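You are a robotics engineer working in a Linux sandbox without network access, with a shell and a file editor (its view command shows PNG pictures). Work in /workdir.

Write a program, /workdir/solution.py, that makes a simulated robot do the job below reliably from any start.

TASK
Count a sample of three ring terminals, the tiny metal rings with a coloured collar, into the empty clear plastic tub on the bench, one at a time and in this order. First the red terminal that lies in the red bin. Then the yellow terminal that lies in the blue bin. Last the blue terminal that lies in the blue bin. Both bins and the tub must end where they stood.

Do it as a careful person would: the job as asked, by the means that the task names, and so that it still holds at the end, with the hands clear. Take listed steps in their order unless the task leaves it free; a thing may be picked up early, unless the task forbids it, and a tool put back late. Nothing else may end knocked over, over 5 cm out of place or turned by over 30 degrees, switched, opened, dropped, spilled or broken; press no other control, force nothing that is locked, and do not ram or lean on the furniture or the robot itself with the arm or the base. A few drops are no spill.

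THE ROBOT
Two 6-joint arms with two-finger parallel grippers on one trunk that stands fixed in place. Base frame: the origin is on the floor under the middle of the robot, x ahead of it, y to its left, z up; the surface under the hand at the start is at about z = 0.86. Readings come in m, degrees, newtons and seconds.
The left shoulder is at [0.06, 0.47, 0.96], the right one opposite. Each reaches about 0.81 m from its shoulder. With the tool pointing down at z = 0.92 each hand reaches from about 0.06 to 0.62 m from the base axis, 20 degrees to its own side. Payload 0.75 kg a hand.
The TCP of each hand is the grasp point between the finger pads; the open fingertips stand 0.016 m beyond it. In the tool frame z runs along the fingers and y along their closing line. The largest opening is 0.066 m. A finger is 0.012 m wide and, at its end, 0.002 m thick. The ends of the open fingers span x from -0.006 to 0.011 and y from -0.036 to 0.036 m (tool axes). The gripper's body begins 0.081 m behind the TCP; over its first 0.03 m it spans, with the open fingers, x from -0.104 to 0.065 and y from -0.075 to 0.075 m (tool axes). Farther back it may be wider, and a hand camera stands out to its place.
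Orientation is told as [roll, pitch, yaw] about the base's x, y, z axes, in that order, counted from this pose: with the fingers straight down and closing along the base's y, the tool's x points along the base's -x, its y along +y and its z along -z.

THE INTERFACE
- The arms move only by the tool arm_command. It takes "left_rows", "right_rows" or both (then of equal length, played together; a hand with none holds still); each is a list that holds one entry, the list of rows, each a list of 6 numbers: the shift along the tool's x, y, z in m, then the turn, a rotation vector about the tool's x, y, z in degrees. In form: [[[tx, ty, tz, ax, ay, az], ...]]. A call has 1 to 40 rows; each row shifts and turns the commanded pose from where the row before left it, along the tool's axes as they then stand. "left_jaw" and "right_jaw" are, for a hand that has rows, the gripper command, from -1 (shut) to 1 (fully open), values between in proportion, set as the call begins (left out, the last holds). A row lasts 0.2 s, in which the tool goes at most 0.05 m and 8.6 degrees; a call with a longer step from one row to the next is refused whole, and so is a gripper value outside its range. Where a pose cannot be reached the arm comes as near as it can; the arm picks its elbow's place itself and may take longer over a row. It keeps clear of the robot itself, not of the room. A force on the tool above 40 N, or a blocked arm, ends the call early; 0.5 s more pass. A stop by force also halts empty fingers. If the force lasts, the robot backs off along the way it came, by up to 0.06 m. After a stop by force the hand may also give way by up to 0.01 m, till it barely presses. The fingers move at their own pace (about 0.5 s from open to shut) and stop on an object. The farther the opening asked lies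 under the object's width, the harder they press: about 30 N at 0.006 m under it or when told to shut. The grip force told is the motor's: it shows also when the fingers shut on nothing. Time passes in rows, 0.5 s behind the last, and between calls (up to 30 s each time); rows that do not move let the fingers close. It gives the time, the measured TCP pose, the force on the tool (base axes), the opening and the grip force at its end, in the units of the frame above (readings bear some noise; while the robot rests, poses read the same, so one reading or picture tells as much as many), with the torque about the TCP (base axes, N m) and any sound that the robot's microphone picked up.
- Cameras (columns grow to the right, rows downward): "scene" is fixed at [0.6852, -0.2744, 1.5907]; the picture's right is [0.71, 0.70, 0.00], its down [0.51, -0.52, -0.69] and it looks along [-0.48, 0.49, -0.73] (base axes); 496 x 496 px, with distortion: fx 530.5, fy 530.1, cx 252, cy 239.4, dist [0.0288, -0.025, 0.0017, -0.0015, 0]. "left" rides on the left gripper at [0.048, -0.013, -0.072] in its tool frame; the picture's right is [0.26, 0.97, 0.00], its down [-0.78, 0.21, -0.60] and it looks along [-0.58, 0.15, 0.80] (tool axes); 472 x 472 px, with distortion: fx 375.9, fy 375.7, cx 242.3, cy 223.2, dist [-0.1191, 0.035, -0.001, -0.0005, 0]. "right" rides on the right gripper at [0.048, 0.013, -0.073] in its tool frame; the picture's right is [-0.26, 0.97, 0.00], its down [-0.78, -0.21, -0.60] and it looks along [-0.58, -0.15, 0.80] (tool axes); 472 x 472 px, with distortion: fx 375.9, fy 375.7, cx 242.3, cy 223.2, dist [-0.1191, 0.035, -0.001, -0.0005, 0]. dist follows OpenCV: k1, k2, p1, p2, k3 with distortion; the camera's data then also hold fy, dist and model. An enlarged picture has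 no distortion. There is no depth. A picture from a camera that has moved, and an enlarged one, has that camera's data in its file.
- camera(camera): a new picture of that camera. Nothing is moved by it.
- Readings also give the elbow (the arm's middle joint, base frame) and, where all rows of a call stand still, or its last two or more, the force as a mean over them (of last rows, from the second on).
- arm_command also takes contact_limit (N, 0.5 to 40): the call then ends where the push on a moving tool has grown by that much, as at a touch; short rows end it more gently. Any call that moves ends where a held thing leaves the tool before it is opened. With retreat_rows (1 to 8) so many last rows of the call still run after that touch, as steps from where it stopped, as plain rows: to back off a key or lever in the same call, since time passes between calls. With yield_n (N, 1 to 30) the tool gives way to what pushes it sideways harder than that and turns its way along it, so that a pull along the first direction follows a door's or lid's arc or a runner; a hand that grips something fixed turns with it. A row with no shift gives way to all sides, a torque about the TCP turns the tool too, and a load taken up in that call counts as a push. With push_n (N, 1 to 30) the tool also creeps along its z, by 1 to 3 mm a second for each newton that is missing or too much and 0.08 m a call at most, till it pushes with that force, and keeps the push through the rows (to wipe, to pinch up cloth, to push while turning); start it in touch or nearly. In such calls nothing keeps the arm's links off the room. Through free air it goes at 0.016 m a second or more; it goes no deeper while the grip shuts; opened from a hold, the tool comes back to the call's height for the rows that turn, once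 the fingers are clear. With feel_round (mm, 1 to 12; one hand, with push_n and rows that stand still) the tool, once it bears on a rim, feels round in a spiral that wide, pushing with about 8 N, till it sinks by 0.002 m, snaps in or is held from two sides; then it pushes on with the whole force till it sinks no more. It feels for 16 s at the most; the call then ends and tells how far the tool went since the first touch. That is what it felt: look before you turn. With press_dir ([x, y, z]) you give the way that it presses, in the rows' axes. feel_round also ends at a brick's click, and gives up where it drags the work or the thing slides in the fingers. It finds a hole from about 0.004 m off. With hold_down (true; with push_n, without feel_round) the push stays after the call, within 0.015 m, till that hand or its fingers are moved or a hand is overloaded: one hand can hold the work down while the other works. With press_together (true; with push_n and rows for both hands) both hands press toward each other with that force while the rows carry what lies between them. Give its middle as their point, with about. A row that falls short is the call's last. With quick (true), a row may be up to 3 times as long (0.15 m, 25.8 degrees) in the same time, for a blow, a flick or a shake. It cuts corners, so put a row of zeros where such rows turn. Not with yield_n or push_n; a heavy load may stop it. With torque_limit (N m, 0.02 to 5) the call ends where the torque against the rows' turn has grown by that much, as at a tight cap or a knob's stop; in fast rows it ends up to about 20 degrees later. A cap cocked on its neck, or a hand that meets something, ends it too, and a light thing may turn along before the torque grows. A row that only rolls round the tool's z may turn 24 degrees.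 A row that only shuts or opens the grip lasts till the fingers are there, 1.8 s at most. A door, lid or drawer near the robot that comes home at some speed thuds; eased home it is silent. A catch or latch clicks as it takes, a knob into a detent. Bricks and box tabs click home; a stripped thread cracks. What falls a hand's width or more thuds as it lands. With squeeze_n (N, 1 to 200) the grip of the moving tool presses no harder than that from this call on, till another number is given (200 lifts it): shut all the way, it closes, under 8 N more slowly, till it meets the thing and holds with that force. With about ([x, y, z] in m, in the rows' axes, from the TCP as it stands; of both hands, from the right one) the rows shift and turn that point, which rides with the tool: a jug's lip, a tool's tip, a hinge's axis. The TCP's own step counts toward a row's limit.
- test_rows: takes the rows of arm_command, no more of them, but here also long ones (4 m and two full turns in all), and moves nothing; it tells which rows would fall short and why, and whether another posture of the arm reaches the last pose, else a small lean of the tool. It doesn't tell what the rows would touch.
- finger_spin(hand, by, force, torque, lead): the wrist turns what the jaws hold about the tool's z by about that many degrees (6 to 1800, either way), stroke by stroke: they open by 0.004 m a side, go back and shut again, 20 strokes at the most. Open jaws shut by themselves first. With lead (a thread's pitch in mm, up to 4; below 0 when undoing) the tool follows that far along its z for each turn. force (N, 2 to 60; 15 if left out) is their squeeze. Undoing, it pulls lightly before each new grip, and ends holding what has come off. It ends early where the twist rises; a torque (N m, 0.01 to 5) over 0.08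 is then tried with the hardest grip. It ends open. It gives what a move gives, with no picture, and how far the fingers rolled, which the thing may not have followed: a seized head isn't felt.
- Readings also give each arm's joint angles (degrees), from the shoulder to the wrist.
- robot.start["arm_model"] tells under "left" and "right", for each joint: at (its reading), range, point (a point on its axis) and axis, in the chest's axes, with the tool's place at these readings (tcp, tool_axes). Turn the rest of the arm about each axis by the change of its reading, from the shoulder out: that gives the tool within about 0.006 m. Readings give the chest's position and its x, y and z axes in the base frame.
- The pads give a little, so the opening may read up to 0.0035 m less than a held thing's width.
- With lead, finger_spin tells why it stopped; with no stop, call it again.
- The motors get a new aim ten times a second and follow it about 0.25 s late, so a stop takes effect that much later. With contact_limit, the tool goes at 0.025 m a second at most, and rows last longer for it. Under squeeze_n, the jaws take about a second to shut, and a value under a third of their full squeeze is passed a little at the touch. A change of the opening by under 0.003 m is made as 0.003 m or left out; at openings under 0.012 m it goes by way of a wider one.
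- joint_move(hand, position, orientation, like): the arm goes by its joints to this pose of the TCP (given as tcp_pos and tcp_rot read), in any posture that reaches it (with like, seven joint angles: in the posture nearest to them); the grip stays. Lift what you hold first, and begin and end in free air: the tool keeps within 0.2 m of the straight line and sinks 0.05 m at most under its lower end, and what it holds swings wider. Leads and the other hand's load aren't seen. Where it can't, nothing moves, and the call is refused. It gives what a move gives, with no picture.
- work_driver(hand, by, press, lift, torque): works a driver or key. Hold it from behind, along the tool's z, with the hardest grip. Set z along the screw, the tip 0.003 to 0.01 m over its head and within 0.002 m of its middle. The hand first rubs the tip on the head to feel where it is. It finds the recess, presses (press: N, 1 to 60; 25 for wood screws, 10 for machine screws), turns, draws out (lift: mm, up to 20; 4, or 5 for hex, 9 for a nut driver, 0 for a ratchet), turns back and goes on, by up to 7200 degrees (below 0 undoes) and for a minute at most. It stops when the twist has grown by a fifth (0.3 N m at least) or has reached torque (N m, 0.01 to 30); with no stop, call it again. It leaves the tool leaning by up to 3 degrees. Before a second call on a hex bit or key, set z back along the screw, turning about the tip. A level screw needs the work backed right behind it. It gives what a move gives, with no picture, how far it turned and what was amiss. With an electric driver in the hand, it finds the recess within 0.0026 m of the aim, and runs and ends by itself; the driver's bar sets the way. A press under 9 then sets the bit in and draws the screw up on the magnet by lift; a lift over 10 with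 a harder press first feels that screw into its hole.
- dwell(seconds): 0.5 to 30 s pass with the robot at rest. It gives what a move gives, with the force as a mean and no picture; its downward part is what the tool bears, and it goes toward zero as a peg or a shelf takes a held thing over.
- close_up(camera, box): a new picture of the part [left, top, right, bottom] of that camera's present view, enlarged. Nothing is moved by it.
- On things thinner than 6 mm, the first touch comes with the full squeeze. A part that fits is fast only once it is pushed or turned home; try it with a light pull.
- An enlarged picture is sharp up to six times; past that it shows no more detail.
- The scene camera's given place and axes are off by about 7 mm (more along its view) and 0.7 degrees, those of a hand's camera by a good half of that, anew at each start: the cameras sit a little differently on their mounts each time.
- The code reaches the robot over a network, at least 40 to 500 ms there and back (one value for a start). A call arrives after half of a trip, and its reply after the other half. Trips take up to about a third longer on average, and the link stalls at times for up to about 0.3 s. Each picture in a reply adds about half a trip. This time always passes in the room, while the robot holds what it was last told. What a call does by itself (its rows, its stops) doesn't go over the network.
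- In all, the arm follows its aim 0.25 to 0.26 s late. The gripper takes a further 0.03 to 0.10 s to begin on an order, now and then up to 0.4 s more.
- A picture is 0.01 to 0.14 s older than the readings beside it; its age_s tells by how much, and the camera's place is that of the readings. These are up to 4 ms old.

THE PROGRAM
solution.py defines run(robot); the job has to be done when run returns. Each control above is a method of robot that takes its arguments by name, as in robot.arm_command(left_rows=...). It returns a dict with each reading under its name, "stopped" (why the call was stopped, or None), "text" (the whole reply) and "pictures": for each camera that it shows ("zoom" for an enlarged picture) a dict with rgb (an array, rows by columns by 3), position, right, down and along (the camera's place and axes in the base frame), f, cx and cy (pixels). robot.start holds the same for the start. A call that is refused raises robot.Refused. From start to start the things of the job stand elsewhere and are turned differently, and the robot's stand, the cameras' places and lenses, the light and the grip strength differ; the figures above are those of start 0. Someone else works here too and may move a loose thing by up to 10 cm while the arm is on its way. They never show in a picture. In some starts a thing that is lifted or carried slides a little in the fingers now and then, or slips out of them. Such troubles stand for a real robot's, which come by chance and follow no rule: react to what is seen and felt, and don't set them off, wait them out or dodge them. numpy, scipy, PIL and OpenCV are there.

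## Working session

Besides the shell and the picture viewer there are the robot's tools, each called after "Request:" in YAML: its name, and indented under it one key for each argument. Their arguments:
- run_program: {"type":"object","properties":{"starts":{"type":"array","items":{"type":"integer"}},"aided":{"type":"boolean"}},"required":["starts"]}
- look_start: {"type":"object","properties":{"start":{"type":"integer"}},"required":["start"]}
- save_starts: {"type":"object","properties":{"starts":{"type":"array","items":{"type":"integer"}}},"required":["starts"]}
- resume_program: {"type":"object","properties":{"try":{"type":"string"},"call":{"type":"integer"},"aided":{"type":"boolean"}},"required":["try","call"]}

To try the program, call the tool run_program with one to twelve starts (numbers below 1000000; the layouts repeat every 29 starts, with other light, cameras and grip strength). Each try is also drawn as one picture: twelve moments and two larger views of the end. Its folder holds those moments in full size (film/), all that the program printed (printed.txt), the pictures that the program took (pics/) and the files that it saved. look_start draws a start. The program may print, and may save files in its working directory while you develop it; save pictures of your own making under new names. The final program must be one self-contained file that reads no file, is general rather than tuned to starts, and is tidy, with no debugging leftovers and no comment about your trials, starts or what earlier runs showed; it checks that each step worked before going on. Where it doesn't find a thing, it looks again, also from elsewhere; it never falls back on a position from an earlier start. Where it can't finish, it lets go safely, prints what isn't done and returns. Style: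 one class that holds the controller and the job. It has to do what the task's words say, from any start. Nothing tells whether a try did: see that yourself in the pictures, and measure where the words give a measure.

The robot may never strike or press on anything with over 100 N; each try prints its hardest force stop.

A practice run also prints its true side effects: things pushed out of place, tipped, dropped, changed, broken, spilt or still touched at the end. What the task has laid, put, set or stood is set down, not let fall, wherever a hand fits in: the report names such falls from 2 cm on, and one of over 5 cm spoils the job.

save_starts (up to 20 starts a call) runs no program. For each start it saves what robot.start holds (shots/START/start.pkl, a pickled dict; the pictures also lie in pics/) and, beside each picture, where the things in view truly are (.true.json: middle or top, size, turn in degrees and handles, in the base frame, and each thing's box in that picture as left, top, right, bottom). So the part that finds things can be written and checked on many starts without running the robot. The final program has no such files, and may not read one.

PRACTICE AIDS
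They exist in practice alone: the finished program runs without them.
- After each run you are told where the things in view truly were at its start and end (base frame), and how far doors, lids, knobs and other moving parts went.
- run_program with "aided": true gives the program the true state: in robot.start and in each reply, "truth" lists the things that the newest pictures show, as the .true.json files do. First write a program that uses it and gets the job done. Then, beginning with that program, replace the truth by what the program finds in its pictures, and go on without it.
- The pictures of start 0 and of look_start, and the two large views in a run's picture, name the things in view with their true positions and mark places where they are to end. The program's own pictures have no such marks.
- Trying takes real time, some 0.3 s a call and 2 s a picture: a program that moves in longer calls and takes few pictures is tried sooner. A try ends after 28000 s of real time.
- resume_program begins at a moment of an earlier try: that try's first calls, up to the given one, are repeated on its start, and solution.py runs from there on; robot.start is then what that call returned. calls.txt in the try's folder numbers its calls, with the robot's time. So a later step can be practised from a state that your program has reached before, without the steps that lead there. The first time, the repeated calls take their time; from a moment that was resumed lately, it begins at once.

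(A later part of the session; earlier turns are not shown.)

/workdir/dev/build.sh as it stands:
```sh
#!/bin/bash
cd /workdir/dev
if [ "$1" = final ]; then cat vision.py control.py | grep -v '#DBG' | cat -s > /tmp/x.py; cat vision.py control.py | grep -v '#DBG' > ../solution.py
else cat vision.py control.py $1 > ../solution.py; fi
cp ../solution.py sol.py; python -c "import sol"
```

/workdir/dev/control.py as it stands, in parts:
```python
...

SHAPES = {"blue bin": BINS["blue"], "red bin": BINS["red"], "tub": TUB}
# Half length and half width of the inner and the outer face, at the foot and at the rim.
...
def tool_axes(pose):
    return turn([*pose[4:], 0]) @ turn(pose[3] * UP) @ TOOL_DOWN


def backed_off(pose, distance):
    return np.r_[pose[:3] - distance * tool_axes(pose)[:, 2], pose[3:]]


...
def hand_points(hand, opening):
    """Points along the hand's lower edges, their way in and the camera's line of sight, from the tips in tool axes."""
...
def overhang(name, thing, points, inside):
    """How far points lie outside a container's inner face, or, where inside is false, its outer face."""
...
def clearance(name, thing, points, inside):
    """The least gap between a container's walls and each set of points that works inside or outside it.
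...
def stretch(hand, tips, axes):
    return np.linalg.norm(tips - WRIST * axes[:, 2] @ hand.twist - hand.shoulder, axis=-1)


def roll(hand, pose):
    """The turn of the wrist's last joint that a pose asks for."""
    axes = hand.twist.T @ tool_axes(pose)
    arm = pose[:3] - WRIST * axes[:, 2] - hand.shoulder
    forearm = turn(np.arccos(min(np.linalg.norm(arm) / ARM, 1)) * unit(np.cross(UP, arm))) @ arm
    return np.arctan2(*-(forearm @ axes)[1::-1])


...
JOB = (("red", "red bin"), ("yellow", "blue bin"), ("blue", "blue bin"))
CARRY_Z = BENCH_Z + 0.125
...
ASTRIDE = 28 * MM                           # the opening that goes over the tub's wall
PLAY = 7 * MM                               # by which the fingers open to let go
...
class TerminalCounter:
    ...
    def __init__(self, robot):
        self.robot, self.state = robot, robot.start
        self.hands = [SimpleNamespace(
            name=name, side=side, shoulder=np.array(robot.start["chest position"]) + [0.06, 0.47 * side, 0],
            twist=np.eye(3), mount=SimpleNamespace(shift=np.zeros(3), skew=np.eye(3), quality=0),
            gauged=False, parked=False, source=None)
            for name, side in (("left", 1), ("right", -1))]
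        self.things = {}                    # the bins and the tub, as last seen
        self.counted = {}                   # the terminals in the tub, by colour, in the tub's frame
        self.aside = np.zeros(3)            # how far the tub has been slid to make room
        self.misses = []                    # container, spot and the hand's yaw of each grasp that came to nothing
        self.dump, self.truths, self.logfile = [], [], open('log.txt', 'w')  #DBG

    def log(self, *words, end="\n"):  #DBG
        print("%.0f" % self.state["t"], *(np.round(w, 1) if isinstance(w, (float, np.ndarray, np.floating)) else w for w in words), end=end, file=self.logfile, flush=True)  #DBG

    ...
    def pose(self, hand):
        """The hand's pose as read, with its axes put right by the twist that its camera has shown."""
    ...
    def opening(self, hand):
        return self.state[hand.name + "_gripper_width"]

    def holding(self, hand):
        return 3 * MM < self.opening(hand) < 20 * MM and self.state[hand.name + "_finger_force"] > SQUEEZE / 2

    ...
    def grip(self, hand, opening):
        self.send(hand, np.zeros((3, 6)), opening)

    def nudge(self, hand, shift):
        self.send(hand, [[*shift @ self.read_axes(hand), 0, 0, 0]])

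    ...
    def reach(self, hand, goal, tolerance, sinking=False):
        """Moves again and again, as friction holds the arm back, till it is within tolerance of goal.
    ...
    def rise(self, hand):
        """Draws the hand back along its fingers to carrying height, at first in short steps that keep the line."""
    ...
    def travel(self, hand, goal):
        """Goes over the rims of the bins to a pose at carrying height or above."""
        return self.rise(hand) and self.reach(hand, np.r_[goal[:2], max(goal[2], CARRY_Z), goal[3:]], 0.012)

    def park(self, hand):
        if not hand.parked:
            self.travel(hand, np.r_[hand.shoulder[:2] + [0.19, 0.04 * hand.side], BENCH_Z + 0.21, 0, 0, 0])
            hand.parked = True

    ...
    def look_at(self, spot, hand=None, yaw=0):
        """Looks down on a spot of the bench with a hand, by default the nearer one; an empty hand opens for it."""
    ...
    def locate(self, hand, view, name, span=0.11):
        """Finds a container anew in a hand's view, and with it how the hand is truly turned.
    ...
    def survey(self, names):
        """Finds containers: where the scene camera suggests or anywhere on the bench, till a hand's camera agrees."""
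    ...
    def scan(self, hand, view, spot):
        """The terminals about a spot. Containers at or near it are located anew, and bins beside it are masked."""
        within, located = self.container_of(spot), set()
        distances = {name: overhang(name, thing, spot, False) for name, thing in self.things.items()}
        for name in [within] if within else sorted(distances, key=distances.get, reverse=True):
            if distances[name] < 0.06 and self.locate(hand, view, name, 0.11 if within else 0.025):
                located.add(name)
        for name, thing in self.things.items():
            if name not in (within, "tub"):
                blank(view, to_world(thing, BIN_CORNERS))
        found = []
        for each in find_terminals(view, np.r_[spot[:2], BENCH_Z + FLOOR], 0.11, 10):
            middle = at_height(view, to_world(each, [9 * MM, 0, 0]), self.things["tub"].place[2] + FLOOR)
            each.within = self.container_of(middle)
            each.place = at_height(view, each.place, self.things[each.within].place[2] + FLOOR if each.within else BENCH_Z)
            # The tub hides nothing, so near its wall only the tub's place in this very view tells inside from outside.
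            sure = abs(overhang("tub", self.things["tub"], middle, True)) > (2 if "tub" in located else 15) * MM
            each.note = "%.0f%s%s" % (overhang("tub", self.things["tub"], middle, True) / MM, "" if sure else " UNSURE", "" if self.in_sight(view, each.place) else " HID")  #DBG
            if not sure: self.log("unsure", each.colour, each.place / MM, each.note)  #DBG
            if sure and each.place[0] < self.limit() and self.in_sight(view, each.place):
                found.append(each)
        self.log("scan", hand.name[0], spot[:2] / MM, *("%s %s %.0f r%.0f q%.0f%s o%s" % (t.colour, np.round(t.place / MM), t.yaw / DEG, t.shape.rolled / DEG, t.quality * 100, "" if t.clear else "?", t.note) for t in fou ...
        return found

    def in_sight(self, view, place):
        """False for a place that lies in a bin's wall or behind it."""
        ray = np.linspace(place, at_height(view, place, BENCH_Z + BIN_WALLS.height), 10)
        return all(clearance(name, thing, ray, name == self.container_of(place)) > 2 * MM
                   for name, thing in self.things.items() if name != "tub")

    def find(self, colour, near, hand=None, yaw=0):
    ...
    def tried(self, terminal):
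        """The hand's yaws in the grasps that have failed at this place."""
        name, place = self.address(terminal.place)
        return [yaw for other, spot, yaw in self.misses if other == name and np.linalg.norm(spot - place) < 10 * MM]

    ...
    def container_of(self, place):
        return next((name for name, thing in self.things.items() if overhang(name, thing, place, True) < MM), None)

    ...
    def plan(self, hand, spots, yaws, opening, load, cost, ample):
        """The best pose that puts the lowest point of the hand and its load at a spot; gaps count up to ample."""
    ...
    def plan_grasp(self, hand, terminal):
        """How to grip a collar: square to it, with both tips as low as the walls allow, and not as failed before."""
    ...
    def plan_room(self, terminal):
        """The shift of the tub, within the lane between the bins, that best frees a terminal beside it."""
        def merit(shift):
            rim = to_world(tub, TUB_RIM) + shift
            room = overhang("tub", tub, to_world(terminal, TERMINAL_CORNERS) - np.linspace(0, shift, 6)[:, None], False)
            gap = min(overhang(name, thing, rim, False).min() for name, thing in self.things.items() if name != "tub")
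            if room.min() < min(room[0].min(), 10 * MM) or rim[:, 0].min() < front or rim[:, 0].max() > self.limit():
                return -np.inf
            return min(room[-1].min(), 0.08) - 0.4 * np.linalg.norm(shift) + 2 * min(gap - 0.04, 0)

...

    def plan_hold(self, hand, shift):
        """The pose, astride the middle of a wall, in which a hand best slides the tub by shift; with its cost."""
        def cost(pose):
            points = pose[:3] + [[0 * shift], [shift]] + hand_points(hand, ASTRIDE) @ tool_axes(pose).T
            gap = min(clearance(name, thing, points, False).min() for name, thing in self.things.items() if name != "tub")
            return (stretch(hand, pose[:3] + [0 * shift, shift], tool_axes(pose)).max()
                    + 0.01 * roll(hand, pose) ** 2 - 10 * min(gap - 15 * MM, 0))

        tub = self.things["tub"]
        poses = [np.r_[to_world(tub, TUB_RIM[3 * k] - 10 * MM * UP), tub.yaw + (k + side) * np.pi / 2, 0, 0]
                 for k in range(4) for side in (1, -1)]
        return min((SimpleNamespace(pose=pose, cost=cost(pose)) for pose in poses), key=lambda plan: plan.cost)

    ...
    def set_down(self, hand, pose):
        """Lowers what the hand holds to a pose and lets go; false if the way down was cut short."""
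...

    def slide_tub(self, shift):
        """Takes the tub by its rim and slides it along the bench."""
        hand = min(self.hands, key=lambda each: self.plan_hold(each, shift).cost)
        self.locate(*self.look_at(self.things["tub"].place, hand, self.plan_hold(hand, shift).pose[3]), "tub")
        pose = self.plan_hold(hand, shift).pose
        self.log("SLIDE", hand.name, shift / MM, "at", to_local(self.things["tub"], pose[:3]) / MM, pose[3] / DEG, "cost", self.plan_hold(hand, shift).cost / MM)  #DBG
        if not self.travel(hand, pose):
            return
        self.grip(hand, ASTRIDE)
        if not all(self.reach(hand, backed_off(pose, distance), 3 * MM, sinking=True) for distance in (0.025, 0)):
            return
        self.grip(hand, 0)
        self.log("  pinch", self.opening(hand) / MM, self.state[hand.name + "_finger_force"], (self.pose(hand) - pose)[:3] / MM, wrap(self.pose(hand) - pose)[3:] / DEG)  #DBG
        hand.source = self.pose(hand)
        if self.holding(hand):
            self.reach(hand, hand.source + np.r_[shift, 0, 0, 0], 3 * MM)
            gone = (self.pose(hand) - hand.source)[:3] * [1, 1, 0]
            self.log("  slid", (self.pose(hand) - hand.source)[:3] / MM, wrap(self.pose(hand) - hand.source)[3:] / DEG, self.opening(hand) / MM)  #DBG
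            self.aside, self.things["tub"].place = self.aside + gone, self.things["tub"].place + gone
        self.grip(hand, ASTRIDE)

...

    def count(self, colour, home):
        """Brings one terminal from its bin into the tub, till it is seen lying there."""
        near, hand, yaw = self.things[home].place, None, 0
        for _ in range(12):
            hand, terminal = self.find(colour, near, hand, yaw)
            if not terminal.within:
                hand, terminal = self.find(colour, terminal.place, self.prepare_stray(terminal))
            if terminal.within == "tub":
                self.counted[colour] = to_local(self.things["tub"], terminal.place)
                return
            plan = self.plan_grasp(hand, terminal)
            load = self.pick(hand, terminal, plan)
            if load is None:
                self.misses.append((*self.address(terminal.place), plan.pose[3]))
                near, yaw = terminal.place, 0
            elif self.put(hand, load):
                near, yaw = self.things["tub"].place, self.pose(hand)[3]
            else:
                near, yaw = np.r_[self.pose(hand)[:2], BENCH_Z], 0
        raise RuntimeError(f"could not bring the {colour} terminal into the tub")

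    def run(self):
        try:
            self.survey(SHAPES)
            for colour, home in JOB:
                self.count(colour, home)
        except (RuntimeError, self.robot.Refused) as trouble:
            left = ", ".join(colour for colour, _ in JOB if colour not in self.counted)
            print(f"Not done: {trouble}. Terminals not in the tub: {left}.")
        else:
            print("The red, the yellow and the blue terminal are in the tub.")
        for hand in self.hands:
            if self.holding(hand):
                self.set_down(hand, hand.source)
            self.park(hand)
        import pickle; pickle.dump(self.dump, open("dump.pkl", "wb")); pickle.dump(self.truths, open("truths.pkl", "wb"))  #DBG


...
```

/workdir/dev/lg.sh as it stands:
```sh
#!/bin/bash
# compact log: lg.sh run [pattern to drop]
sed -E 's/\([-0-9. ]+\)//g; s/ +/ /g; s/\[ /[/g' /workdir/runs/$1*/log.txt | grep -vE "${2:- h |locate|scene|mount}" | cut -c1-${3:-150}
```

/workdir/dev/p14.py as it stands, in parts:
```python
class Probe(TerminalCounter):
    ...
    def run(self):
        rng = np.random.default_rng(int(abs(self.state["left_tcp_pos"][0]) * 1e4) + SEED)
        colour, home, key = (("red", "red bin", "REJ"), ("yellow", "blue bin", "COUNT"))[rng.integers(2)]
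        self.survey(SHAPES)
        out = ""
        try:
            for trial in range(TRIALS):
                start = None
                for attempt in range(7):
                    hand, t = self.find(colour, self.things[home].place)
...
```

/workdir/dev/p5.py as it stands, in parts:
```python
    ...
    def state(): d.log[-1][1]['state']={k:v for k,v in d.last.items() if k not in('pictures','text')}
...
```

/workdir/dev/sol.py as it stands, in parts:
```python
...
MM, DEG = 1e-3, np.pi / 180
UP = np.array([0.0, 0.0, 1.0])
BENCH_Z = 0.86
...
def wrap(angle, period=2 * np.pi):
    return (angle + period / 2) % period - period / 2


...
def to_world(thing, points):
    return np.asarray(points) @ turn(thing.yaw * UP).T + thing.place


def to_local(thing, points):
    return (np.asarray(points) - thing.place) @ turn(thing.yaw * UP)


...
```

```bash
cd /workdir; for r in 037_start96 037_start3; do cat runs/$r/printed.txt; dev/lg.sh $r ' h |mount|scene' 190; done
```

```text
14 locate blue bin r [322.3 -176. 859.6] moved [-17.7 -11.5 -0.4] drift -3.1 twist [2.2 0.1 3.1] s 28 48
22 locate red bin l [317.6 277.6 860.4] moved [-21.6 6.3 0.4] drift -3.8 twist [-1.9 3.6 3.8] s 30 51
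27 locate tub l [285.3 15.4 857.5] moved [-15.2 -2.2 -2.5] drift 1.4 twist [-1.9 2.7 2.4] s 37 83
32 locate red bin l [324.8 275.6 860. ] moved [7.2 -2. -0.4] drift -0.7 twist [-2.6 2.3 3.1] s 34 56
32 scan l [317.6 277.6] red [317. 275. 864.] 3 r0 q71 o194
32 grasp [-5.6 -0.1 4. ] 0.0 [2.9 0. 0. ] gap 12.5 open 18.0 score 9.6
67 at [-1.2 0.5 -0.8] [-0.3 0.1 0.2]69 grip 6.1
82 STOP [-1.1 1.2 -1.4] [281.6 114.3 1004.3] stopped in row 7 (left hand): the held thing left the tool; the commanded pose is now the 
87 locate tub l [290.2 16.9 858. ] moved [4.9 1.5 0.4] drift -0.4 twist [-2.2 2.1 3.5] s 11 45
87 scan l [281.5 114.4] red [353. 180. 860.] 4 r0 q56 o111
110 locate red bin l [327.3 278.3 858.9] moved [2.5 2.8 -1.1] drift 0.4 twist [-1.2 2.1 3.1] s 20 42
110 scan l [353.2 180.4] red [351. 186. 860.] 3 r0 q41 o116
110 grasp [164.2 -83.4 4.6] 90.0 [93.3 27. 0. ] gap 10.4 open 27.0 score -0.2
162 at [2.5 -1. 0.3] [0.9 -1.4 -1.4]168 grip 20.6
187 locate red bin l [327.2 277.5 858.8] moved [-0.1 -0.8 -0.1] drift -0.2 twist [-1.3 2.2 3.3] s 21 43
187 scan l [351.1 186. ] red [352. 186. 860.] 4 r0 q44 o116
187 locate red bin l [327. 278. 858.9] moved [-0.2 0.5 0.1] drift -0.1 twist [-1.1 2.2 3.4] s 21 42
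187 scan l [352.1 186.1] red [352. 187. 860.] 4 r0 q46 o117
187 grasp [164.9 -84.3 4.4] -90.0 [274. 24. 0.] gap 6.2 open 27.0 score -2.7
246 at [1.3 -0.4 5.8] [0.2 -0.1 -0.4]253 grip 22.7
272 locate red bin l [326.8 278.3 858.9] moved [-0.3 0.2 -0. ] drift -0.2 twist [-1. 2.3 3.6] s 21 42
272 scan l [352. 186.8] red [352. 189. 860.] 4 r0 q46 o119
272 locate red bin l [321.8 288.5 861.1] moved [-5. 10.2 2.1] drift -3.2 twist [0.1 2.2 6.8] s 21 41
272 scan l [352.2 188.8] red [352. 197. 860.] 7 r0 q45 o126
272 grasp [174.5 -85.7 4.5] 85.0 [92. 27. 0.] gap 10.4 open 27.0 score -0.8
337 at [2.1 -0.2 0.2] [-0.2 -0.6 -0.6]339 grip 16.0
357 locate tub l [286.5 17.7 857.4] moved [-3.7 0.8 -0.6] drift 3.5 twist [-1.1 1.7 3.3] s 30 66
357 release [-0. -3.6 9.8] [7.7 0.8 -2.9] gap 14.6
374 at [0.5 0.8 0.1] [-0.1 0.7 0.1]
390 locate tub l [285.4 16.3 857.8] moved [-1.1 -1.4 0.4] drift 0.9 twist [-1.6 2.5 2.4] s 34 81
390 scan l [286.5 17.7] red [284. 23. 862.] -83 r0 q42 o-32
390 TRUTH {'name': 'weighing tub', 'centre': [0.281, 0.014, 0.89], 'size': [0.162, 0.09, 0.061], 'yaw': 97.0, 'tilt': 0, 'foot_top_z': [0.86, 0.921]}
390 locate tub l [285.4 15.8 857.7] moved [-0. -0.5 -0.1] drift 0.1 twist [-1.7 2.6 2.3] s 34 80
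390 SLIDE left [60. 20. 0.] at [78. 0. 51.] 7.7 cost 492.8
409 pinch 7.8 6.1 [-0.8 0.5 -2.5] [0. 0.4 0.2]
412 slid [59.9 19.1 -0.2] [-0.4 0. 0.3] 7.8
418 TRUTH {'name': 'weighing tub', 'centre': [0.343, 0.035, 0.89], 'size': [0.162, 0.09, 0.061], 'yaw': 98.0, 'tilt': 0, 'foot_top_z': [0.86, 0.921]}
424 locate tub l [346.7 35.8 857.6] moved [1.5 0.8 -0.1] drift 1.4 twist [-1.9 2.5 0.9] s 35 82
424 SLIDE left [-59.9 -19.1 -0. ] at [78. 0. 51.] 7.7 cost 491.9
440 pinch 8.0 4.4 [-0.3 -0.1 -2.6] [-0.2 0.1 0. ]
445 slid [-61.1 -18.4 -2.3] [-0.8 0.2 0.2] 6.3
449 TRUTH {'name': 'weighing tub', 'centre': [0.287, 0.02, 0.89], 'size': [0.162, 0.09, 0.061], 'yaw': 100.0, 'tilt': 0, 'foot_top_z': [0.86, 0.921]}
455 locate tub l [291.3 16.5 857.6] moved [5.6 -0.9 0. ] drift 2.0 twist [-1.6 2.7 -1.1] s 34 81
455 SLIDE left [20. -50. 0.] at [78. 0. 51.] 7.7 cost 532.4
472 pinch 7.6 10.9 [-0.9 -0.8 -1.4] [-0.1 0.1 0.3]
474 slid [21.1 -50.9 -0.1] [0.1 0. -0.1] 7.6
480 TRUTH {'name': 'weighing tub', 'centre': [0.311, -0.035, 0.89], 'size': [0.162, 0.09, 0.061], 'yaw': 102.0, 'tilt': 0, 'foot_top_z': [0.86, 0.921]}
485 locate tub l [314.5 -40. 858.7] moved [2. -5.6 1.1] drift 1.7 twist [-1.5 2.4 -2.8] s 33 81
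485 SLIDE left [-20. 50.1 -0. ] at [78. 0. 51.] 7.7 cost 540.7
502 pinch 7.1 22.1 [0.4 -0. -2.3] [0. 0. -0.2]
505 slid [-20.3 49. -0.2] [-0.5 -0.3 0.3] 7.1
510 TRUTH {'name': 'weighing tub', 'centre': [0.294, 0.009, 0.89], 'size': [0.162, 0.09, 0.061], 'yaw': 104.0, 'tilt': 0, 'foot_top_z': [0.86, 0.921]}
13 locate blue bin r [316.6 -220.2 860. ] moved [2.7 -14. -0. ] drift 3.4 twist [-0.9 0.7 -3.4] s 32 56
20 locate red bin l [319.5 218.7 860.1] moved [4.7 -14.2 0.1] drift -5.7 twist [-0.4 1.9 5.7] s 30 50
24 locate tub l [278.4 10.8 854.4] moved [3.7 -17.9 -5.6] drift 1.2 twist [-0.4 1.7 4.5] s 32 77
28 locate red bin l [322. 215.5 861.1] moved [2.5 -3.1 1. ] drift -0.3 twist [-1. 1.1 4.9] s 32 52
28 scan l [319.5 218.7] red [315. 215. 865.] 1 r0 q55 o143
28 grasp [-4.8 -0.3 4. ] 0.0 [1.2 0. 0. ] gap 12.5 open 18.0 score 9.6
58 at [-1.8 1.9 -4.7] [-0.1 0.3 0.6]60 grip 6.2
71 locate tub l [279.7 11.8 855.6] moved [1.4 1. 1.2] drift 2.2 twist [-0.7 0.3 2.6] s 23 53
71 release [0. 3.8 6.8] [-13.8 0.8 2.9] gap 13.1
89 at [1. -2.7 0.4] [0. -0.7 -0.4]
102 locate tub l [278.9 10.7 855.1] moved [-0.8 -1.1 -0.5] drift -1.8 twist [-0.5 1.4 4.4] s 33 82
102 scan l [279.7 11.8] red [280. 7. 859.] -11 r0 q42 o-22
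102 TRUTH {'name': 'weighing tub', 'centre': [0.279, 0.016, 0.89], 'size': [0.162, 0.09, 0.061], 'yaw': -103.0, 'tilt': 0, 'foot_top_z': [0.86, 0.921]}
113 locate tub l [281.8 13.5 854.3] moved [2.9 2.9 -0.8] drift -0.4 twist [-0.3 1.6 4.8] s 32 88
113 SLIDE left [60. 20. 0.] at [-0. 42. 51.] 256.2 cost 518.4
127 pinch 7.8 15.6 [-0.8 1.7 -3.6] [-0. 0.5 0.2]
130 slid [59.8 19.5 0.3] [-0.2 -0.2 -0.1] 7.8
134 TRUTH {'name': 'weighing tub', 'centre': [0.339, 0.035, 0.89], 'size': [0.162, 0.09, 0.061], 'yaw': -103.0, 'tilt': 0, 'foot_top_z': [0.86, 0.921]}
138 locate tub l [342.4 32.7 854.8] moved [0.8 -0.3 0.5] drift -0.0 twist [-0.6 1.6 4.9] s 35 88
138 SLIDE left [-59.8 -19.5 -0. ] at [-0. 42. 51.] 256.2 cost 522.4
151 pinch 7.5 15.3 [-1.6 0.3 -2.6] [-0.1 0.2 0.3]
154 slid [-59.8 -19.3 -1. ] [-0.1 0.2 -0.5] 7.5
158 TRUTH {'name': 'weighing tub', 'centre': [0.28, 0.016, 0.89], 'size': [0.162, 0.09, 0.061], 'yaw': -102.0, 'tilt': 0, 'foot_top_z': [0.86, 0.921]}
168 locate tub r [281.9 18.5 858. ] moved [-0.7 5. 3.2] drift 0.9 twist [0.5 0.1 -4.3] s 32 88
168 SLIDE right [20. -50. 0.] at [-0. 42. 51.] 76.2 cost 557.2
180 pinch 7.3 9.9 [1.6 -1.5 -0.9] [-0.5 -0.1 0.3]
183 slid [18. -48.9 0.4] [0.3 0.3 0.1] 7.3
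188 TRUTH {'name': 'weighing tub', 'centre': [0.301, -0.033, 0.89], 'size': [0.162, 0.09, 0.061], 'yaw': -102.0, 'tilt': 0, 'foot_top_z': [0.86, 0.921]}
192 locate tub r [304.1 -28.5 860.4] moved [4.2 2. 2.4] drift -0.2 twist [1.7 -0.3 -4.1] s 37 88
192 SLIDE right [-18.1 48.6 -0. ] at [-0. 42. 51.] 76.2 cost 565.8
205 pinch 7.0 14.4 [-1.8 -1.5 -2.8] [0. -0.3 0.1]
206 slid [-15.9 48.3 1.4] [0. -0.1 -0.1] 7.0
211 TRUTH {'name': 'weighing tub', 'centre': [0.285, 0.015, 0.89], 'size': [0.162, 0.09, 0.061], 'yaw': -103.0, 'tilt': 0, 'foot_top_z': [0.86, 0.921]}
```

```bash
cd /workdir; sed -n '/^110 grasp/,/^357/p' runs/037_start96/log.txt | grep -v locate | cut -c1-900; cat runs/037_start96/calls.txt | sed -n '75,100p' | cut -c1-200; cat dev/p16.py
```

```text
110 grasp [164.2 -83.4   4.6] 90.0 [93.3 27.   0. ] gap 10.4 open 27.0 score -0.2
134   h 102.1 shift [-4.4 -3.9  0. ] -1.9 r 0.0 q 61 48
138   h 33.7 shift [ 2.3 -5.1  3.9] 1.8 r 0.0 q 67 48
141   h 16.6 shift [ 0.3  0.4 -0.3] -1.0 r 0.0 q 67 48
(0.3 0.0 15.5 0.3 -2)(1.1 0.7 15.1 1.9 -1)(1.1 0.5 14.2 3.0 -0)(1.5 -0.3 13.6 4.4 0)(1.3 0.2 12.6 5.4 1)(1.3 0.4 11.3 6.1 1)(1.7 -0.2 10.9 7.7 3)(1.9 -0.6 10.2 8.9 2)(2.0 -1.1 9.6 10.3 4)(2.0 -0.9 8.3 11.0 5)(2.0 -0.9 7.1 11.8 4)(2.2 -0.9 6.6 13.3 7)(2.3 -0.9 6.3 15.0 9)(2.5 -0.9 6.3 17.0 14)162   at [ 2.5 -1.   0.3] [ 0.9 -1.4 -1.4]168   grip 20.6
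187 scan l [351.1 186. ] red [352. 186. 860.] 4 r0 q44 o116
187 scan l [352.1 186.1] red [352. 187. 860.] 4 r0 q46 o117
187 grasp [164.9 -84.3   4.4] -90.0 [274.  24.   0.] gap 6.2 open 27.0 score -2.7
230   h 105.5 shift [-0.1 -7.8  0. ] 0.5 r 0.0 q 51 48
234   h 47.0 shift [ 1.2 -1.8  0.4] -0.8 r 0.0 q 50 48
236   h 17.8 shift [ 0.9 -1.  -2. ] 0.4 r 0.0 q 66 29
(0.3 0.6 14.2 0.8 4)(0.5 0.4 13.6 2.2 6)(0.9 -0.2 13.0 3.6 7)(0.9 -0.3 12.2 4.8 8)(1.1 -0.4 12.0 6.6 9)246   at [ 1.3 -0.4  5.8] [ 0.2 -0.1 -0.4]253   grip 22.7
272 scan l [352.  186.8] red [352. 189. 860.] 4 r0 q46 o119
272 scan l [352.2 188.8] red [352. 197. 860.] 7 r0 q45 o126
272 grasp [174.5 -85.7   4.5] 85.0 [92. 27.  0.] gap 10.4 open 27.0 score -0.8
316   h 102.2 shift [-5.5 -9.1  0. ] 0.6 r 0.0 q 54 48
320   h 42.7 shift [ 3.3 -5.7  4. ] -1.4 r 0.0 q 64 48
323   h 18.5 shift [ 1.  -1.3 -0.5] -0.1 r 0.0 q 66 48
(0.1 1.0 9.7 0.0 0)(0.1 1.0 9.5 1.8 0)(0.9 0.2 9.1 3.4 3)(0.6 0.7 7.5 3.8 3)(0.8 0.8 7.0 5.3 6)(1.0 1.0 7.0 7.3 8)(2.0 -0.1 6.3 8.6 8)(2.1 -0.2 6.3 10.6 11)337   at [ 2.1 -0.2  0.2] [-0.2 -0.6 -0.6]339   grip 16.0
75 177.6 s arm_command
76 179.6 s arm_command
77 180.8 s arm_command
78 185.3 s arm_command
79 187.1 s arm_command
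80 187.6 s camera
81 206.8 s camera
82 224.5 s arm_command
83 228.2 s arm_command
84 229.8 s arm_command
85 230.3 s camera
86 233.6 s arm_command
87 234.1 s camera
88 236.3 s arm_command
89 236.7 s camera
90 239.0 s arm_command
91 240.3 s arm_command
92 241.5 s arm_command
93 242.7 s arm_command
94 243.9 s arm_command
95 245.1 s arm_command
96 246.3 s arm_command
97 252.7 s arm_command
98 254.3 s arm_command
99 255.5 s arm_command
100 256.7 s arm_command

class Probe(TerminalCounter):
    def run(self):
        global EASE
        self.survey(SHAPES)
        home = self.things["blue bin"].place
        spot = np.array([0.31, home[1] - 0.24, BENCH_Z])
        for _ in range(4):
            hand, t = self.find("yellow", home)
            load = self.pick(hand, t, self.plan_grasp(hand, t))
            if load is not None: break
        self.set_down(hand, np.r_[spot + MM * UP, 0, 0, 0])
        out = []
        near = spot
        for kind, pitch, roll_, fwd, ease in CONFIGS:
            EASE = ease * MM
            hand, t = self.find("yellow", near, hand)
            near = t.place
            grip = GRIPS[{"A": 0, "a": 1, "L": 2}[kind]]
            yaw = min((t.yaw + grip.turns[0] + k * np.pi for k in (0, 1)), key=lambda y: abs(wrap(y - 0.3)))
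            h = heading(yaw); side = np.cross(UP, h)
            lean = pitch * DEG * side + roll_ * DEG * h
            pose = np.r_[t.place, yaw, lean[:2]]
            axes = tool_axes(pose)
            low = (finger_points(grip.opening, 1)[0] - TIP); low = np.r_[low, low * [1, -1, 1]] @ axes.T
            pose[:3] = t.place + COLLAR * UP - (COLLAR + low[:, 2].min()) * axes[:, 2] / axes[2, 2]
            pose[:3] += fwd * MM * h * np.sign(h @ axes[:, 2])
            plan = SimpleNamespace(pose=pose, gap=0.01, grip=grip, score=0.)
            self.log("CONFIG", kind, pitch, roll_, fwd, ease, "tool x.z %.2f" % axes[2, 0], "r", t.shape.rolled)
            load = self.pick(hand, t, plan)
            w = self.opening(hand) / MM
            ok = load is not None
            if ok:
                self.rise(hand); ok = self.holding(hand)
                if ok:
                    p = hand.source.copy(); p[:2] = spot[:2]; p[2] += MM
                    self.set_down(hand, p); near = spot
            out.append("%s p%d r%d f%d e%d %s" % (kind, pitch, roll_, fwd, ease, "%.1f" % w if ok else "X" if load is None else "slip"))
            self.log("RESULT", out[-1])
        print(" | ".join(out))


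import itertools as _it
CONFIGS = [(k, p, 4, f, e) for k in "LA" for p in (-30, 30) for f, e in ((-2, 8), (0, 8), (0, 3), (3, 8), (3, 3), (6, 3))]


def run(robot):
    Probe(robot).run()
```

```bash
cd /workdir; grep -nE "^(6[4-9]|7[0-2]) " runs/037_start96/calls.txt; cat > dev/p19.py <<'E'


class Probe(TerminalCounter):
    def run(self):
        hand = self.hands[0]
        z = self.pose(hand)[2]
        def say(w): print(w, "z %.1f open %.1f f %.1f fz %.1f" % ((self.pose(hand)[2] - z) / MM, self.opening(hand) / MM, self.state["left_finger_force"], self.state["left_force"][2]))
        say("start")
        for _ in range(5):
            self.nudge(hand, 4 * MM * UP); say("nudge")
            self.grip(hand, 0); say("grip")
        self.rise(hand); say("risen")


def run(robot):
    robot.start.setdefault("chest position", [0, 0, 0.96])
    Probe(robot).run()
E
cd dev; ./build.sh p19.py
```

```text
64:64 158.0 s arm_command
65:65 159.3 s arm_command
66:66 160.5 s arm_command
67:67 161.8 s arm_command
68:68 168.3 s arm_command
69:69 170.3 s arm_command
70:70 171.6 s arm_command
71:71 172.8 s arm_command
72:72 174.0 s arm_command
```

Request:
resume_program:
  try: "runs/037_start96"
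  call: 68

```text
start 96: the program ran to its end; ended at 192 s after 16 calls; force stops 0; side effects: terminal is still touched; picture: runs/038_start96/film.png
truly, at the start (base frame, m): ring terminal middle [0.321, 0.27, 0.867], turned -90.0 degrees; weighing tub middle [0.281, 0.014, 0.89], turned 97.0 degrees; ring terminal middle [0.32, -0.19, 0.867], turned -90.0 degrees; ring terminal middle [0.32, -0.15, 0.867], turned -90.0 degrees; blue COUNT bin middle [0.32, -0.17, 0.905], turned -90.0 degrees; red REJECTS bin middle [0.32, 0.27, 0.905], turned -90.0 degrees; sleeved busbar middle [0.485, -0.185, 0.869], turned -92.0 degrees; sleeved busbar middle [0.537, -0.185, 0.869], turned -92.0 degrees; press lever middle [0.568, 0.344, 1.14], turned to -0.0 degrees (shut 0.0, open 70.0); test splice middle [0.477, 0.35, 0.868], turned -89.0 degrees; sleeved busbar middle [0.589, -0.185, 0.869], turned -87.0 degrees; press ram middle [0.565, 0.38, 1.015], slid to -0.0 (shut 0.0, open 0.038); sponge middle [0.51, -0.36, 0.876]; oven temperature dial middle [0.675, -0.035, 0.96], turned to 0.0 degrees (shut 0.0, open 240.0)
truly, at the end (base frame, m): ring terminal middle [0.345, 0.118, 0.982], turned -89.0 degrees; weighing tub middle [0.281, 0.014, 0.89], turned 97.0 degrees; ring terminal middle [0.32, -0.19, 0.867], turned -90.0 degrees; ring terminal middle [0.32, -0.15, 0.867], turned -90.0 degrees; red REJECTS bin middle [0.319, 0.271, 0.905], turned -90.0 degrees; test splice middle [0.477, 0.35, 0.868], turned -89.0 degrees; blue COUNT bin middle [0.32, -0.17, 0.905], turned -90.0 degrees; digital scale tare button middle [0.514, -0.605, 0.879], slid to -0.0 (shut 0.0, open 0.002); press ram middle [0.565, 0.38, 1.015], slid to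 -0.0 (shut 0.0, open 0.038); press lever middle [0.568, 0.344, 1.14], turned to -0.0 degrees (shut 0.0, open 70.0); sleeved busbar middle [0.485, -0.185, 0.869], turned -92.0 degrees; sponge middle [0.51, -0.36, 0.876]; oven temperature dial middle [0.675, -0.035, 0.96], turned to 0.0 degrees (shut 0.0, open 240.0); sleeved busbar middle [0.537, -0.185, 0.869], turned -92.0 degrees; oven tray middle [0.72, 0.127, 0.925], slid to 0.0 (shut 0.0, open 0.165); rubber stamp middle [0.52, -0.72, 0.899], turned -85.0 degrees
truly, parts that move: press lever turns from 0 (shut) to 70 (open) degrees: -0 at the start, -0 to -0 on the way, -0 at the end; press ram slides from 0 (shut) to 38 (open) mm: -0 at the start, -0 to -0 on the way, -0 at the end; oven temperature dial turns from 0 (shut) to 240 (open) degrees: 0 at the start, 0 to 0 on the way, 0 at the end; oven tray slides from 0 (shut) to 165 (open) mm: 0 at the start, 0 to 0 on the way, 0 at the end; oven switch turns from -25 (shut) to 25 (open) degrees: -25 at the start, -25 to -25 on the way, -25 at the end; digital scale tare button slides from 0 (shut) to 2 (open) mm: -0 at the start, -0 to -0 on the way, -0 at the end
start z 0.0 open 20.6 f 5.0 fz 11.1
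nudge z -0.1 open 15.8 f 5.8 fz 6.1
grip z -0.2 open 15.8 f 6.4 fz 6.2
nudge z -0.0 open 15.8 f 6.1 fz 0.2
grip z -0.1 open 15.8 f 6.5 fz -0.1
nudge z 0.4 open 15.8 f 6.3 fz -2.9
grip z 0.7 open 15.8 f 6.3 fz -2.3
nudge z 1.4 open 15.8 f 6.6 fz -4.2
grip z 1.9 open 15.8 f 5.7 fz -4.4
nudge z 3.3 open 15.8 f 6.3 fz -6.5
grip z 3.8 open 15.8 f 6.2 fz -6.3
risen z 120.2 open 15.8 f 6.0 fz -8.0
```

Request:
resume_program:
  try: "runs/037_start96"
  call: 97

```text
start 96: the program ran to its end; ended at 275 s after 16 calls; force stops 0; side effects: terminal is still touched; picture: runs/039_start96/film.png
truly, at the start (base frame, m): ring terminal middle [0.321, 0.27, 0.867], turned -90.0 degrees; weighing tub middle [0.281, 0.014, 0.89], turned 97.0 degrees; ring terminal middle [0.32, -0.19, 0.867], turned -90.0 degrees; ring terminal middle [0.32, -0.15, 0.867], turned -90.0 degrees; blue COUNT bin middle [0.32, -0.17, 0.905], turned -90.0 degrees; red REJECTS bin middle [0.32, 0.27, 0.905], turned -90.0 degrees; sleeved busbar middle [0.485, -0.185, 0.869], turned -92.0 degrees; sleeved busbar middle [0.537, -0.185, 0.869], turned -92.0 degrees; press lever middle [0.568, 0.344, 1.14], turned to -0.0 degrees (shut 0.0, open 70.0); test splice middle [0.477, 0.35, 0.868], turned -89.0 degrees; sleeved busbar middle [0.589, -0.185, 0.869], turned -87.0 degrees; press ram middle [0.565, 0.38, 1.015], slid to -0.0 (shut 0.0, open 0.038); sponge middle [0.51, -0.36, 0.876]; oven temperature dial middle [0.675, -0.035, 0.96], turned to 0.0 degrees (shut 0.0, open 240.0)
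truly, at the end (base frame, m): ring terminal middle [0.351, 0.125, 0.986], turned -87.0 degrees; weighing tub middle [0.281, 0.014, 0.89], turned 97.0 degrees; ring terminal middle [0.32, -0.19, 0.867], turned -90.0 degrees; ring terminal middle [0.32, -0.15, 0.867], turned -90.0 degrees; red REJECTS bin middle [0.319, 0.271, 0.905], turned -90.0 degrees; test splice middle [0.477, 0.35, 0.868], turned -89.0 degrees; blue COUNT bin middle [0.32, -0.17, 0.905], turned -90.0 degrees; press ram middle [0.565, 0.38, 1.015], slid to -0.0 (shut 0.0, open 0.038); digital scale tare button middle [0.514, -0.605, 0.879], slid to -0.0 (shut 0.0, open 0.002); press lever middle [0.568, 0.344, 1.14], turned to -0.0 degrees (shut 0.0, open 70.0); sleeved busbar middle [0.485, -0.185, 0.869], turned -92.0 degrees; sponge middle [0.51, -0.36, 0.876]; sleeved busbar middle [0.537, -0.185, 0.869], turned -92.0 degrees; oven tray middle [0.72, 0.127, 0.925], slid to 0.0 (shut 0.0, open 0.165); rubber stamp middle [0.52, -0.72, 0.899], turned -85.0 degrees; digital scale middle [0.6, -0.55, 0.869], turned -90.0 degrees
truly, parts that move: press lever turns from 0 (shut) to 70 (open) degrees: -0 at the start, -0 to -0 on the way, -0 at the end; press ram slides from 0 (shut) to 38 (open) mm: -0 at the start, -0 to -0 on the way, -0 at the end; oven temperature dial turns from 0 (shut) to 240 (open) degrees: 0 at the start, 0 to 0 on the way, 0 at the end; digital scale tare button slides from 0 (shut) to 2 (open) mm: -0 at the start, -0 to -0 on the way, -0 at the end; oven tray slides from 0 (shut) to 165 (open) mm: 0 at the start, 0 to 0 on the way, 0 at the end
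start z 0.0 open 22.7 f 5.1 fz 10.0
nudge z 0.0 open 22.5 f 4.6 fz 5.4
grip z -0.4 open 15.5 f 7.5 fz 7.2
nudge z -0.2 open 15.5 f 7.8 fz 0.0
grip z -0.1 open 15.5 f 8.2 fz -0.2
nudge z 0.5 open 15.5 f 7.6 fz -2.2
grip z 0.8 open 15.5 f 7.6 fz -2.1
nudge z 1.6 open 15.5 f 8.2 fz -5.2
grip z 2.1 open 15.5 f 8.0 fz -4.4
nudge z 3.0 open 15.5 f 7.6 fz -7.4
grip z 4.0 open 15.5 f 8.2 fz -6.9
risen z 123.7 open 15.5 f 8.1 fz 3.8
```

```bash
cd /workdir/dev
python - <<'E'
s=open('control.py').read()
def rep(a,b,n=1):
    global s
    assert s.count(a)==n,(s.count(a),a)
    s=s.replace(a,b)
rep('''        self.aside = np.zeros(3)            # how far the tub has been slid to make room
''','''        self.tub_home = None                # where the tub stood, once it has been slid aside
''')
rep('''        self.grip(hand, 0)
        self.log("  grip", self.opening(hand) / MM)  #DBG
''','''        self.grip(hand, 0)
        for _ in range(3):                  # tips that bear on the floor may stall before they meet the collar
            if self.opening(hand) > plan.grip.width + 1.5 * MM:
                self.log("  stall", self.opening(hand) / MM, end="")  #DBG
                self.nudge(hand, 4 * MM * UP)
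                self.grip(hand, 0)
        self.log("  grip", self.opening(hand) / MM)  #DBG
''')
a=s.index("    def slide_tub"); b=s.index("    def count(self")
s=s[:a]+'''    def slide_tub(self, goal):
        """Takes the tub by its rim and slides it along the bench to goal, unless it is seen standing there."""
        for _ in range(3):
            hand = min(self.hands, key=lambda each: self.plan_hold(each, goal).cost)
            if not self.locate(*self.look_at(self.things["tub"].place, hand), "tub"):
                self.survey(["tub"])
                continue
            tub, pose = self.things["tub"], self.plan_hold(hand, goal).pose
            shift = (goal - tub.place) * [1, 1, 0]
            self.log("SLIDE", hand.name, shift / MM, "at", to_local(self.things["tub"], pose[:3]) / MM, pose[3] / DEG, "cost", self.plan_hold(hand, goal).cost / MM)  #DBG
            if np.linalg.norm(shift) < 12 * MM:
                return
            self.tub_home = tub.place if self.tub_home is None else self.tub_home
            self.travel(hand, pose)
            self.grip(hand, ASTRIDE)
            if all(self.reach(hand, backed_off(pose, distance), 3 * MM, sinking=True) for distance in (0.025, 0)):
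                self.grip(hand, 0)
                self.log("  pinch", self.opening(hand) / MM, self.state[hand.name + "_finger_force"], (self.pose(hand) - pose)[:3] / MM, wrap(self.pose(hand) - pose)[3:] / DEG)  #DBG
                if self.holding(hand):
                    self.reach(hand, self.pose(hand) + np.r_[shift, 0, 0, 0], 3 * MM)
                    tub.place = tub.place + shift
                self.grip(hand, ASTRIDE)
        raise RuntimeError("could not slide the tub")

    def prepare_stray(self, terminal):
        """For a terminal on the bench: makes room if need be, and gives the hand that gets at it best."""
        scores = [self.plan_grasp(hand, terminal).score for hand in self.hands]
        self.log("stray", np.array(scores), self.plan_room(terminal) / MM)  #DBG
        if (self.tried(terminal) or max(scores) < 0) and self.plan_room(terminal).any():
            self.slide_tub(self.things["tub"].place + self.plan_room(terminal))
            scores = [self.plan_grasp(hand, terminal).score for hand in self.hands]
        return self.hands[np.argmax(scores)]

'''+s[b:]
rep('''    def plan_hold(self, hand, shift):
        """The pose, astride the middle of a wall, in which a hand best slides the tub by shift; with its cost."""
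        def cost(pose):
            points = pose[:3] + [[0 * shift], [shift]] + hand_points(hand, ASTRIDE) @ tool_axes(pose).T
            gap = min(clearance(name, thing, points, False).min() for name, thing in self.things.items() if name != "tub")
            return (stretch(hand, pose[:3] + [0 * shift, shift], tool_axes(pose)).max()
                    + 0.01 * roll(hand, pose) ** 2 - 10 * min(gap - 15 * MM, 0))
''','''    def plan_hold(self, hand, goal):
        """The pose, astride the middle of a wall, in which a hand best slides the tub to goal; with its cost."""
        def cost(pose):
            ends, axes = pose[:3] + np.outer([0, 1], goal - tub.place), tool_axes(pose)
            points = ends[:, None] + hand_points(hand, ASTRIDE) @ axes.T
            gap = min(clearance(name, self.things[name], points, False).min() for name in BIN_NAMES)
            return stretch(hand, ends, axes).max() + 0.01 * roll(hand, pose) ** 2 - 10 * min(gap - 15 * MM, 0)
''')
rep('''gap = min(overhang(name, thing, rim, False).min() for name, thing in self.things.items() if name != "tub")''','''gap = min(overhang(name, self.things[name], rim, False).min() for name in BIN_NAMES)''')
rep('''        return all(clearance(name, thing, ray, name == self.container_of(place)) > 2 * MM
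                   for name, thing in self.things.items() if name != "tub")
''','''        return all(clearance(name, self.things[name], ray, name == self.container_of(place)) > 2 * MM
                   for name in BIN_NAMES)
''')
rep('''SHAPES = {''','''BIN_NAMES = ("blue bin", "red bin")
SHAPES = {''')
a=s.index("    def run(self)"); b=s.index("        import pickle")
s=s[:a]+'''    def count_all(self):
        self.survey(SHAPES)
        for colour, home in JOB:
            self.count(colour, home)

    def tidy(self):
        """Puts back what a hand still holds, and the tub if it was slid aside."""
        for hand in self.hands:
            if self.holding(hand):
                self.set_down(hand, hand.source)
        if self.tub_home is not None:
            self.slide_tub(self.tub_home)

    def run(self):
        for stage in (self.count_all, self.tidy):
            try:
                stage()
            except (RuntimeError, self.robot.Refused) as trouble:
                print(f"Not done: {trouble}.")
        for hand in self.hands:
            self.park(hand)
        for colour, _ in JOB:
            print(f"The {colour} terminal is {'in' if colour in self.counted else 'not in'} the tub.")
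'''+s[b:]
open('control.py','w').write(s)
E
cat > p20.py <<'E'


class Probe(TerminalCounter):
    def truths_now(self):
        T = self.robot.camera(camera="scene")["truth"]
        T = sum(T.values(), []) if isinstance(T, dict) else T
        tub = next((t for t in T if "tub" in t["name"]), None)
        o = []
        for t in T:
            if t["name"] == "ring terminal":
                p = np.array(t["centre"])
                d = overhang("tub", SimpleNamespace(place=np.r_[tub["centre"][:2], p[2]], yaw=tub["yaw"] * DEG), p, True) / MM if tub else 999
                o.append("%s y%.0f t%.0f o%.0f" % (np.round(p / MM), t["yaw"], t["tilt"], d))
        self.log("TRUTH", *o, "|", *("%s %s %.0f" % (t["name"][:3], np.round(np.array(t["centre"][:2]) / MM), t["yaw"]) for t in T if "tub" in t["name"] or "bin" in t["name"]))

    def put(self, hand, load):
        self.left -= 1
        if self.left < 0:
            return super().put(hand, load)
        rng = self.rng
        while True:
            name = rng.choice([self.home, "tub", "tub", "tub"]); thing = self.things[name]
            spot = to_world(thing, np.r_[rng.uniform(-0.13, 0.13, 2), 0])
            d = [overhang(n, t, spot + 0.1 * UP, False) for n, t in self.things.items()]
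            if 0.002 < min(d) < 0.015 and -0.08 < spot[0] - self.things[self.home].place[0] < 0.08 and np.linalg.norm((spot - hand.shoulder)[:2]) < 0.56 and self.things["blue bin"].place[1] < spot[1] < self.things["red bin"].place[1]: break
        yaw = np.arctan2(*(spot - hand.shoulder)[1::-1]) + rng.uniform(-100, 100) * DEG
        self.log("DROP", spot / MM)
        self.travel(hand, np.r_[spot[:2], CARRY_Z, yaw, 0, 0])
        self.reach(hand, np.r_[spot[:2], BENCH_Z + (0.075 if min(d[:2]) > 0.04 else 0.1), yaw, 0, 0], 0.004)
        self.grip(hand, self.opening(hand) + PLAY)
        self.misses = []
        self.rise(hand)
        self.truths_now()
        return False

    def count(self, colour, home):
        self.home, self.left, self.rng = home, 3, np.random.default_rng(int(abs(self.state["left_tcp_pos"][0]) * 1e6) + len(colour))
        self.log("COLOUR", colour)
        try:
            super().count(colour, home)
            self.log("COUNTED", colour, self.counted[colour] / MM)
        except RuntimeError as e:
            self.log("FAILED", str(e))


def run(robot):
    Probe(robot).run()
E
./build.sh p20.py
```

```text
(no output)
```

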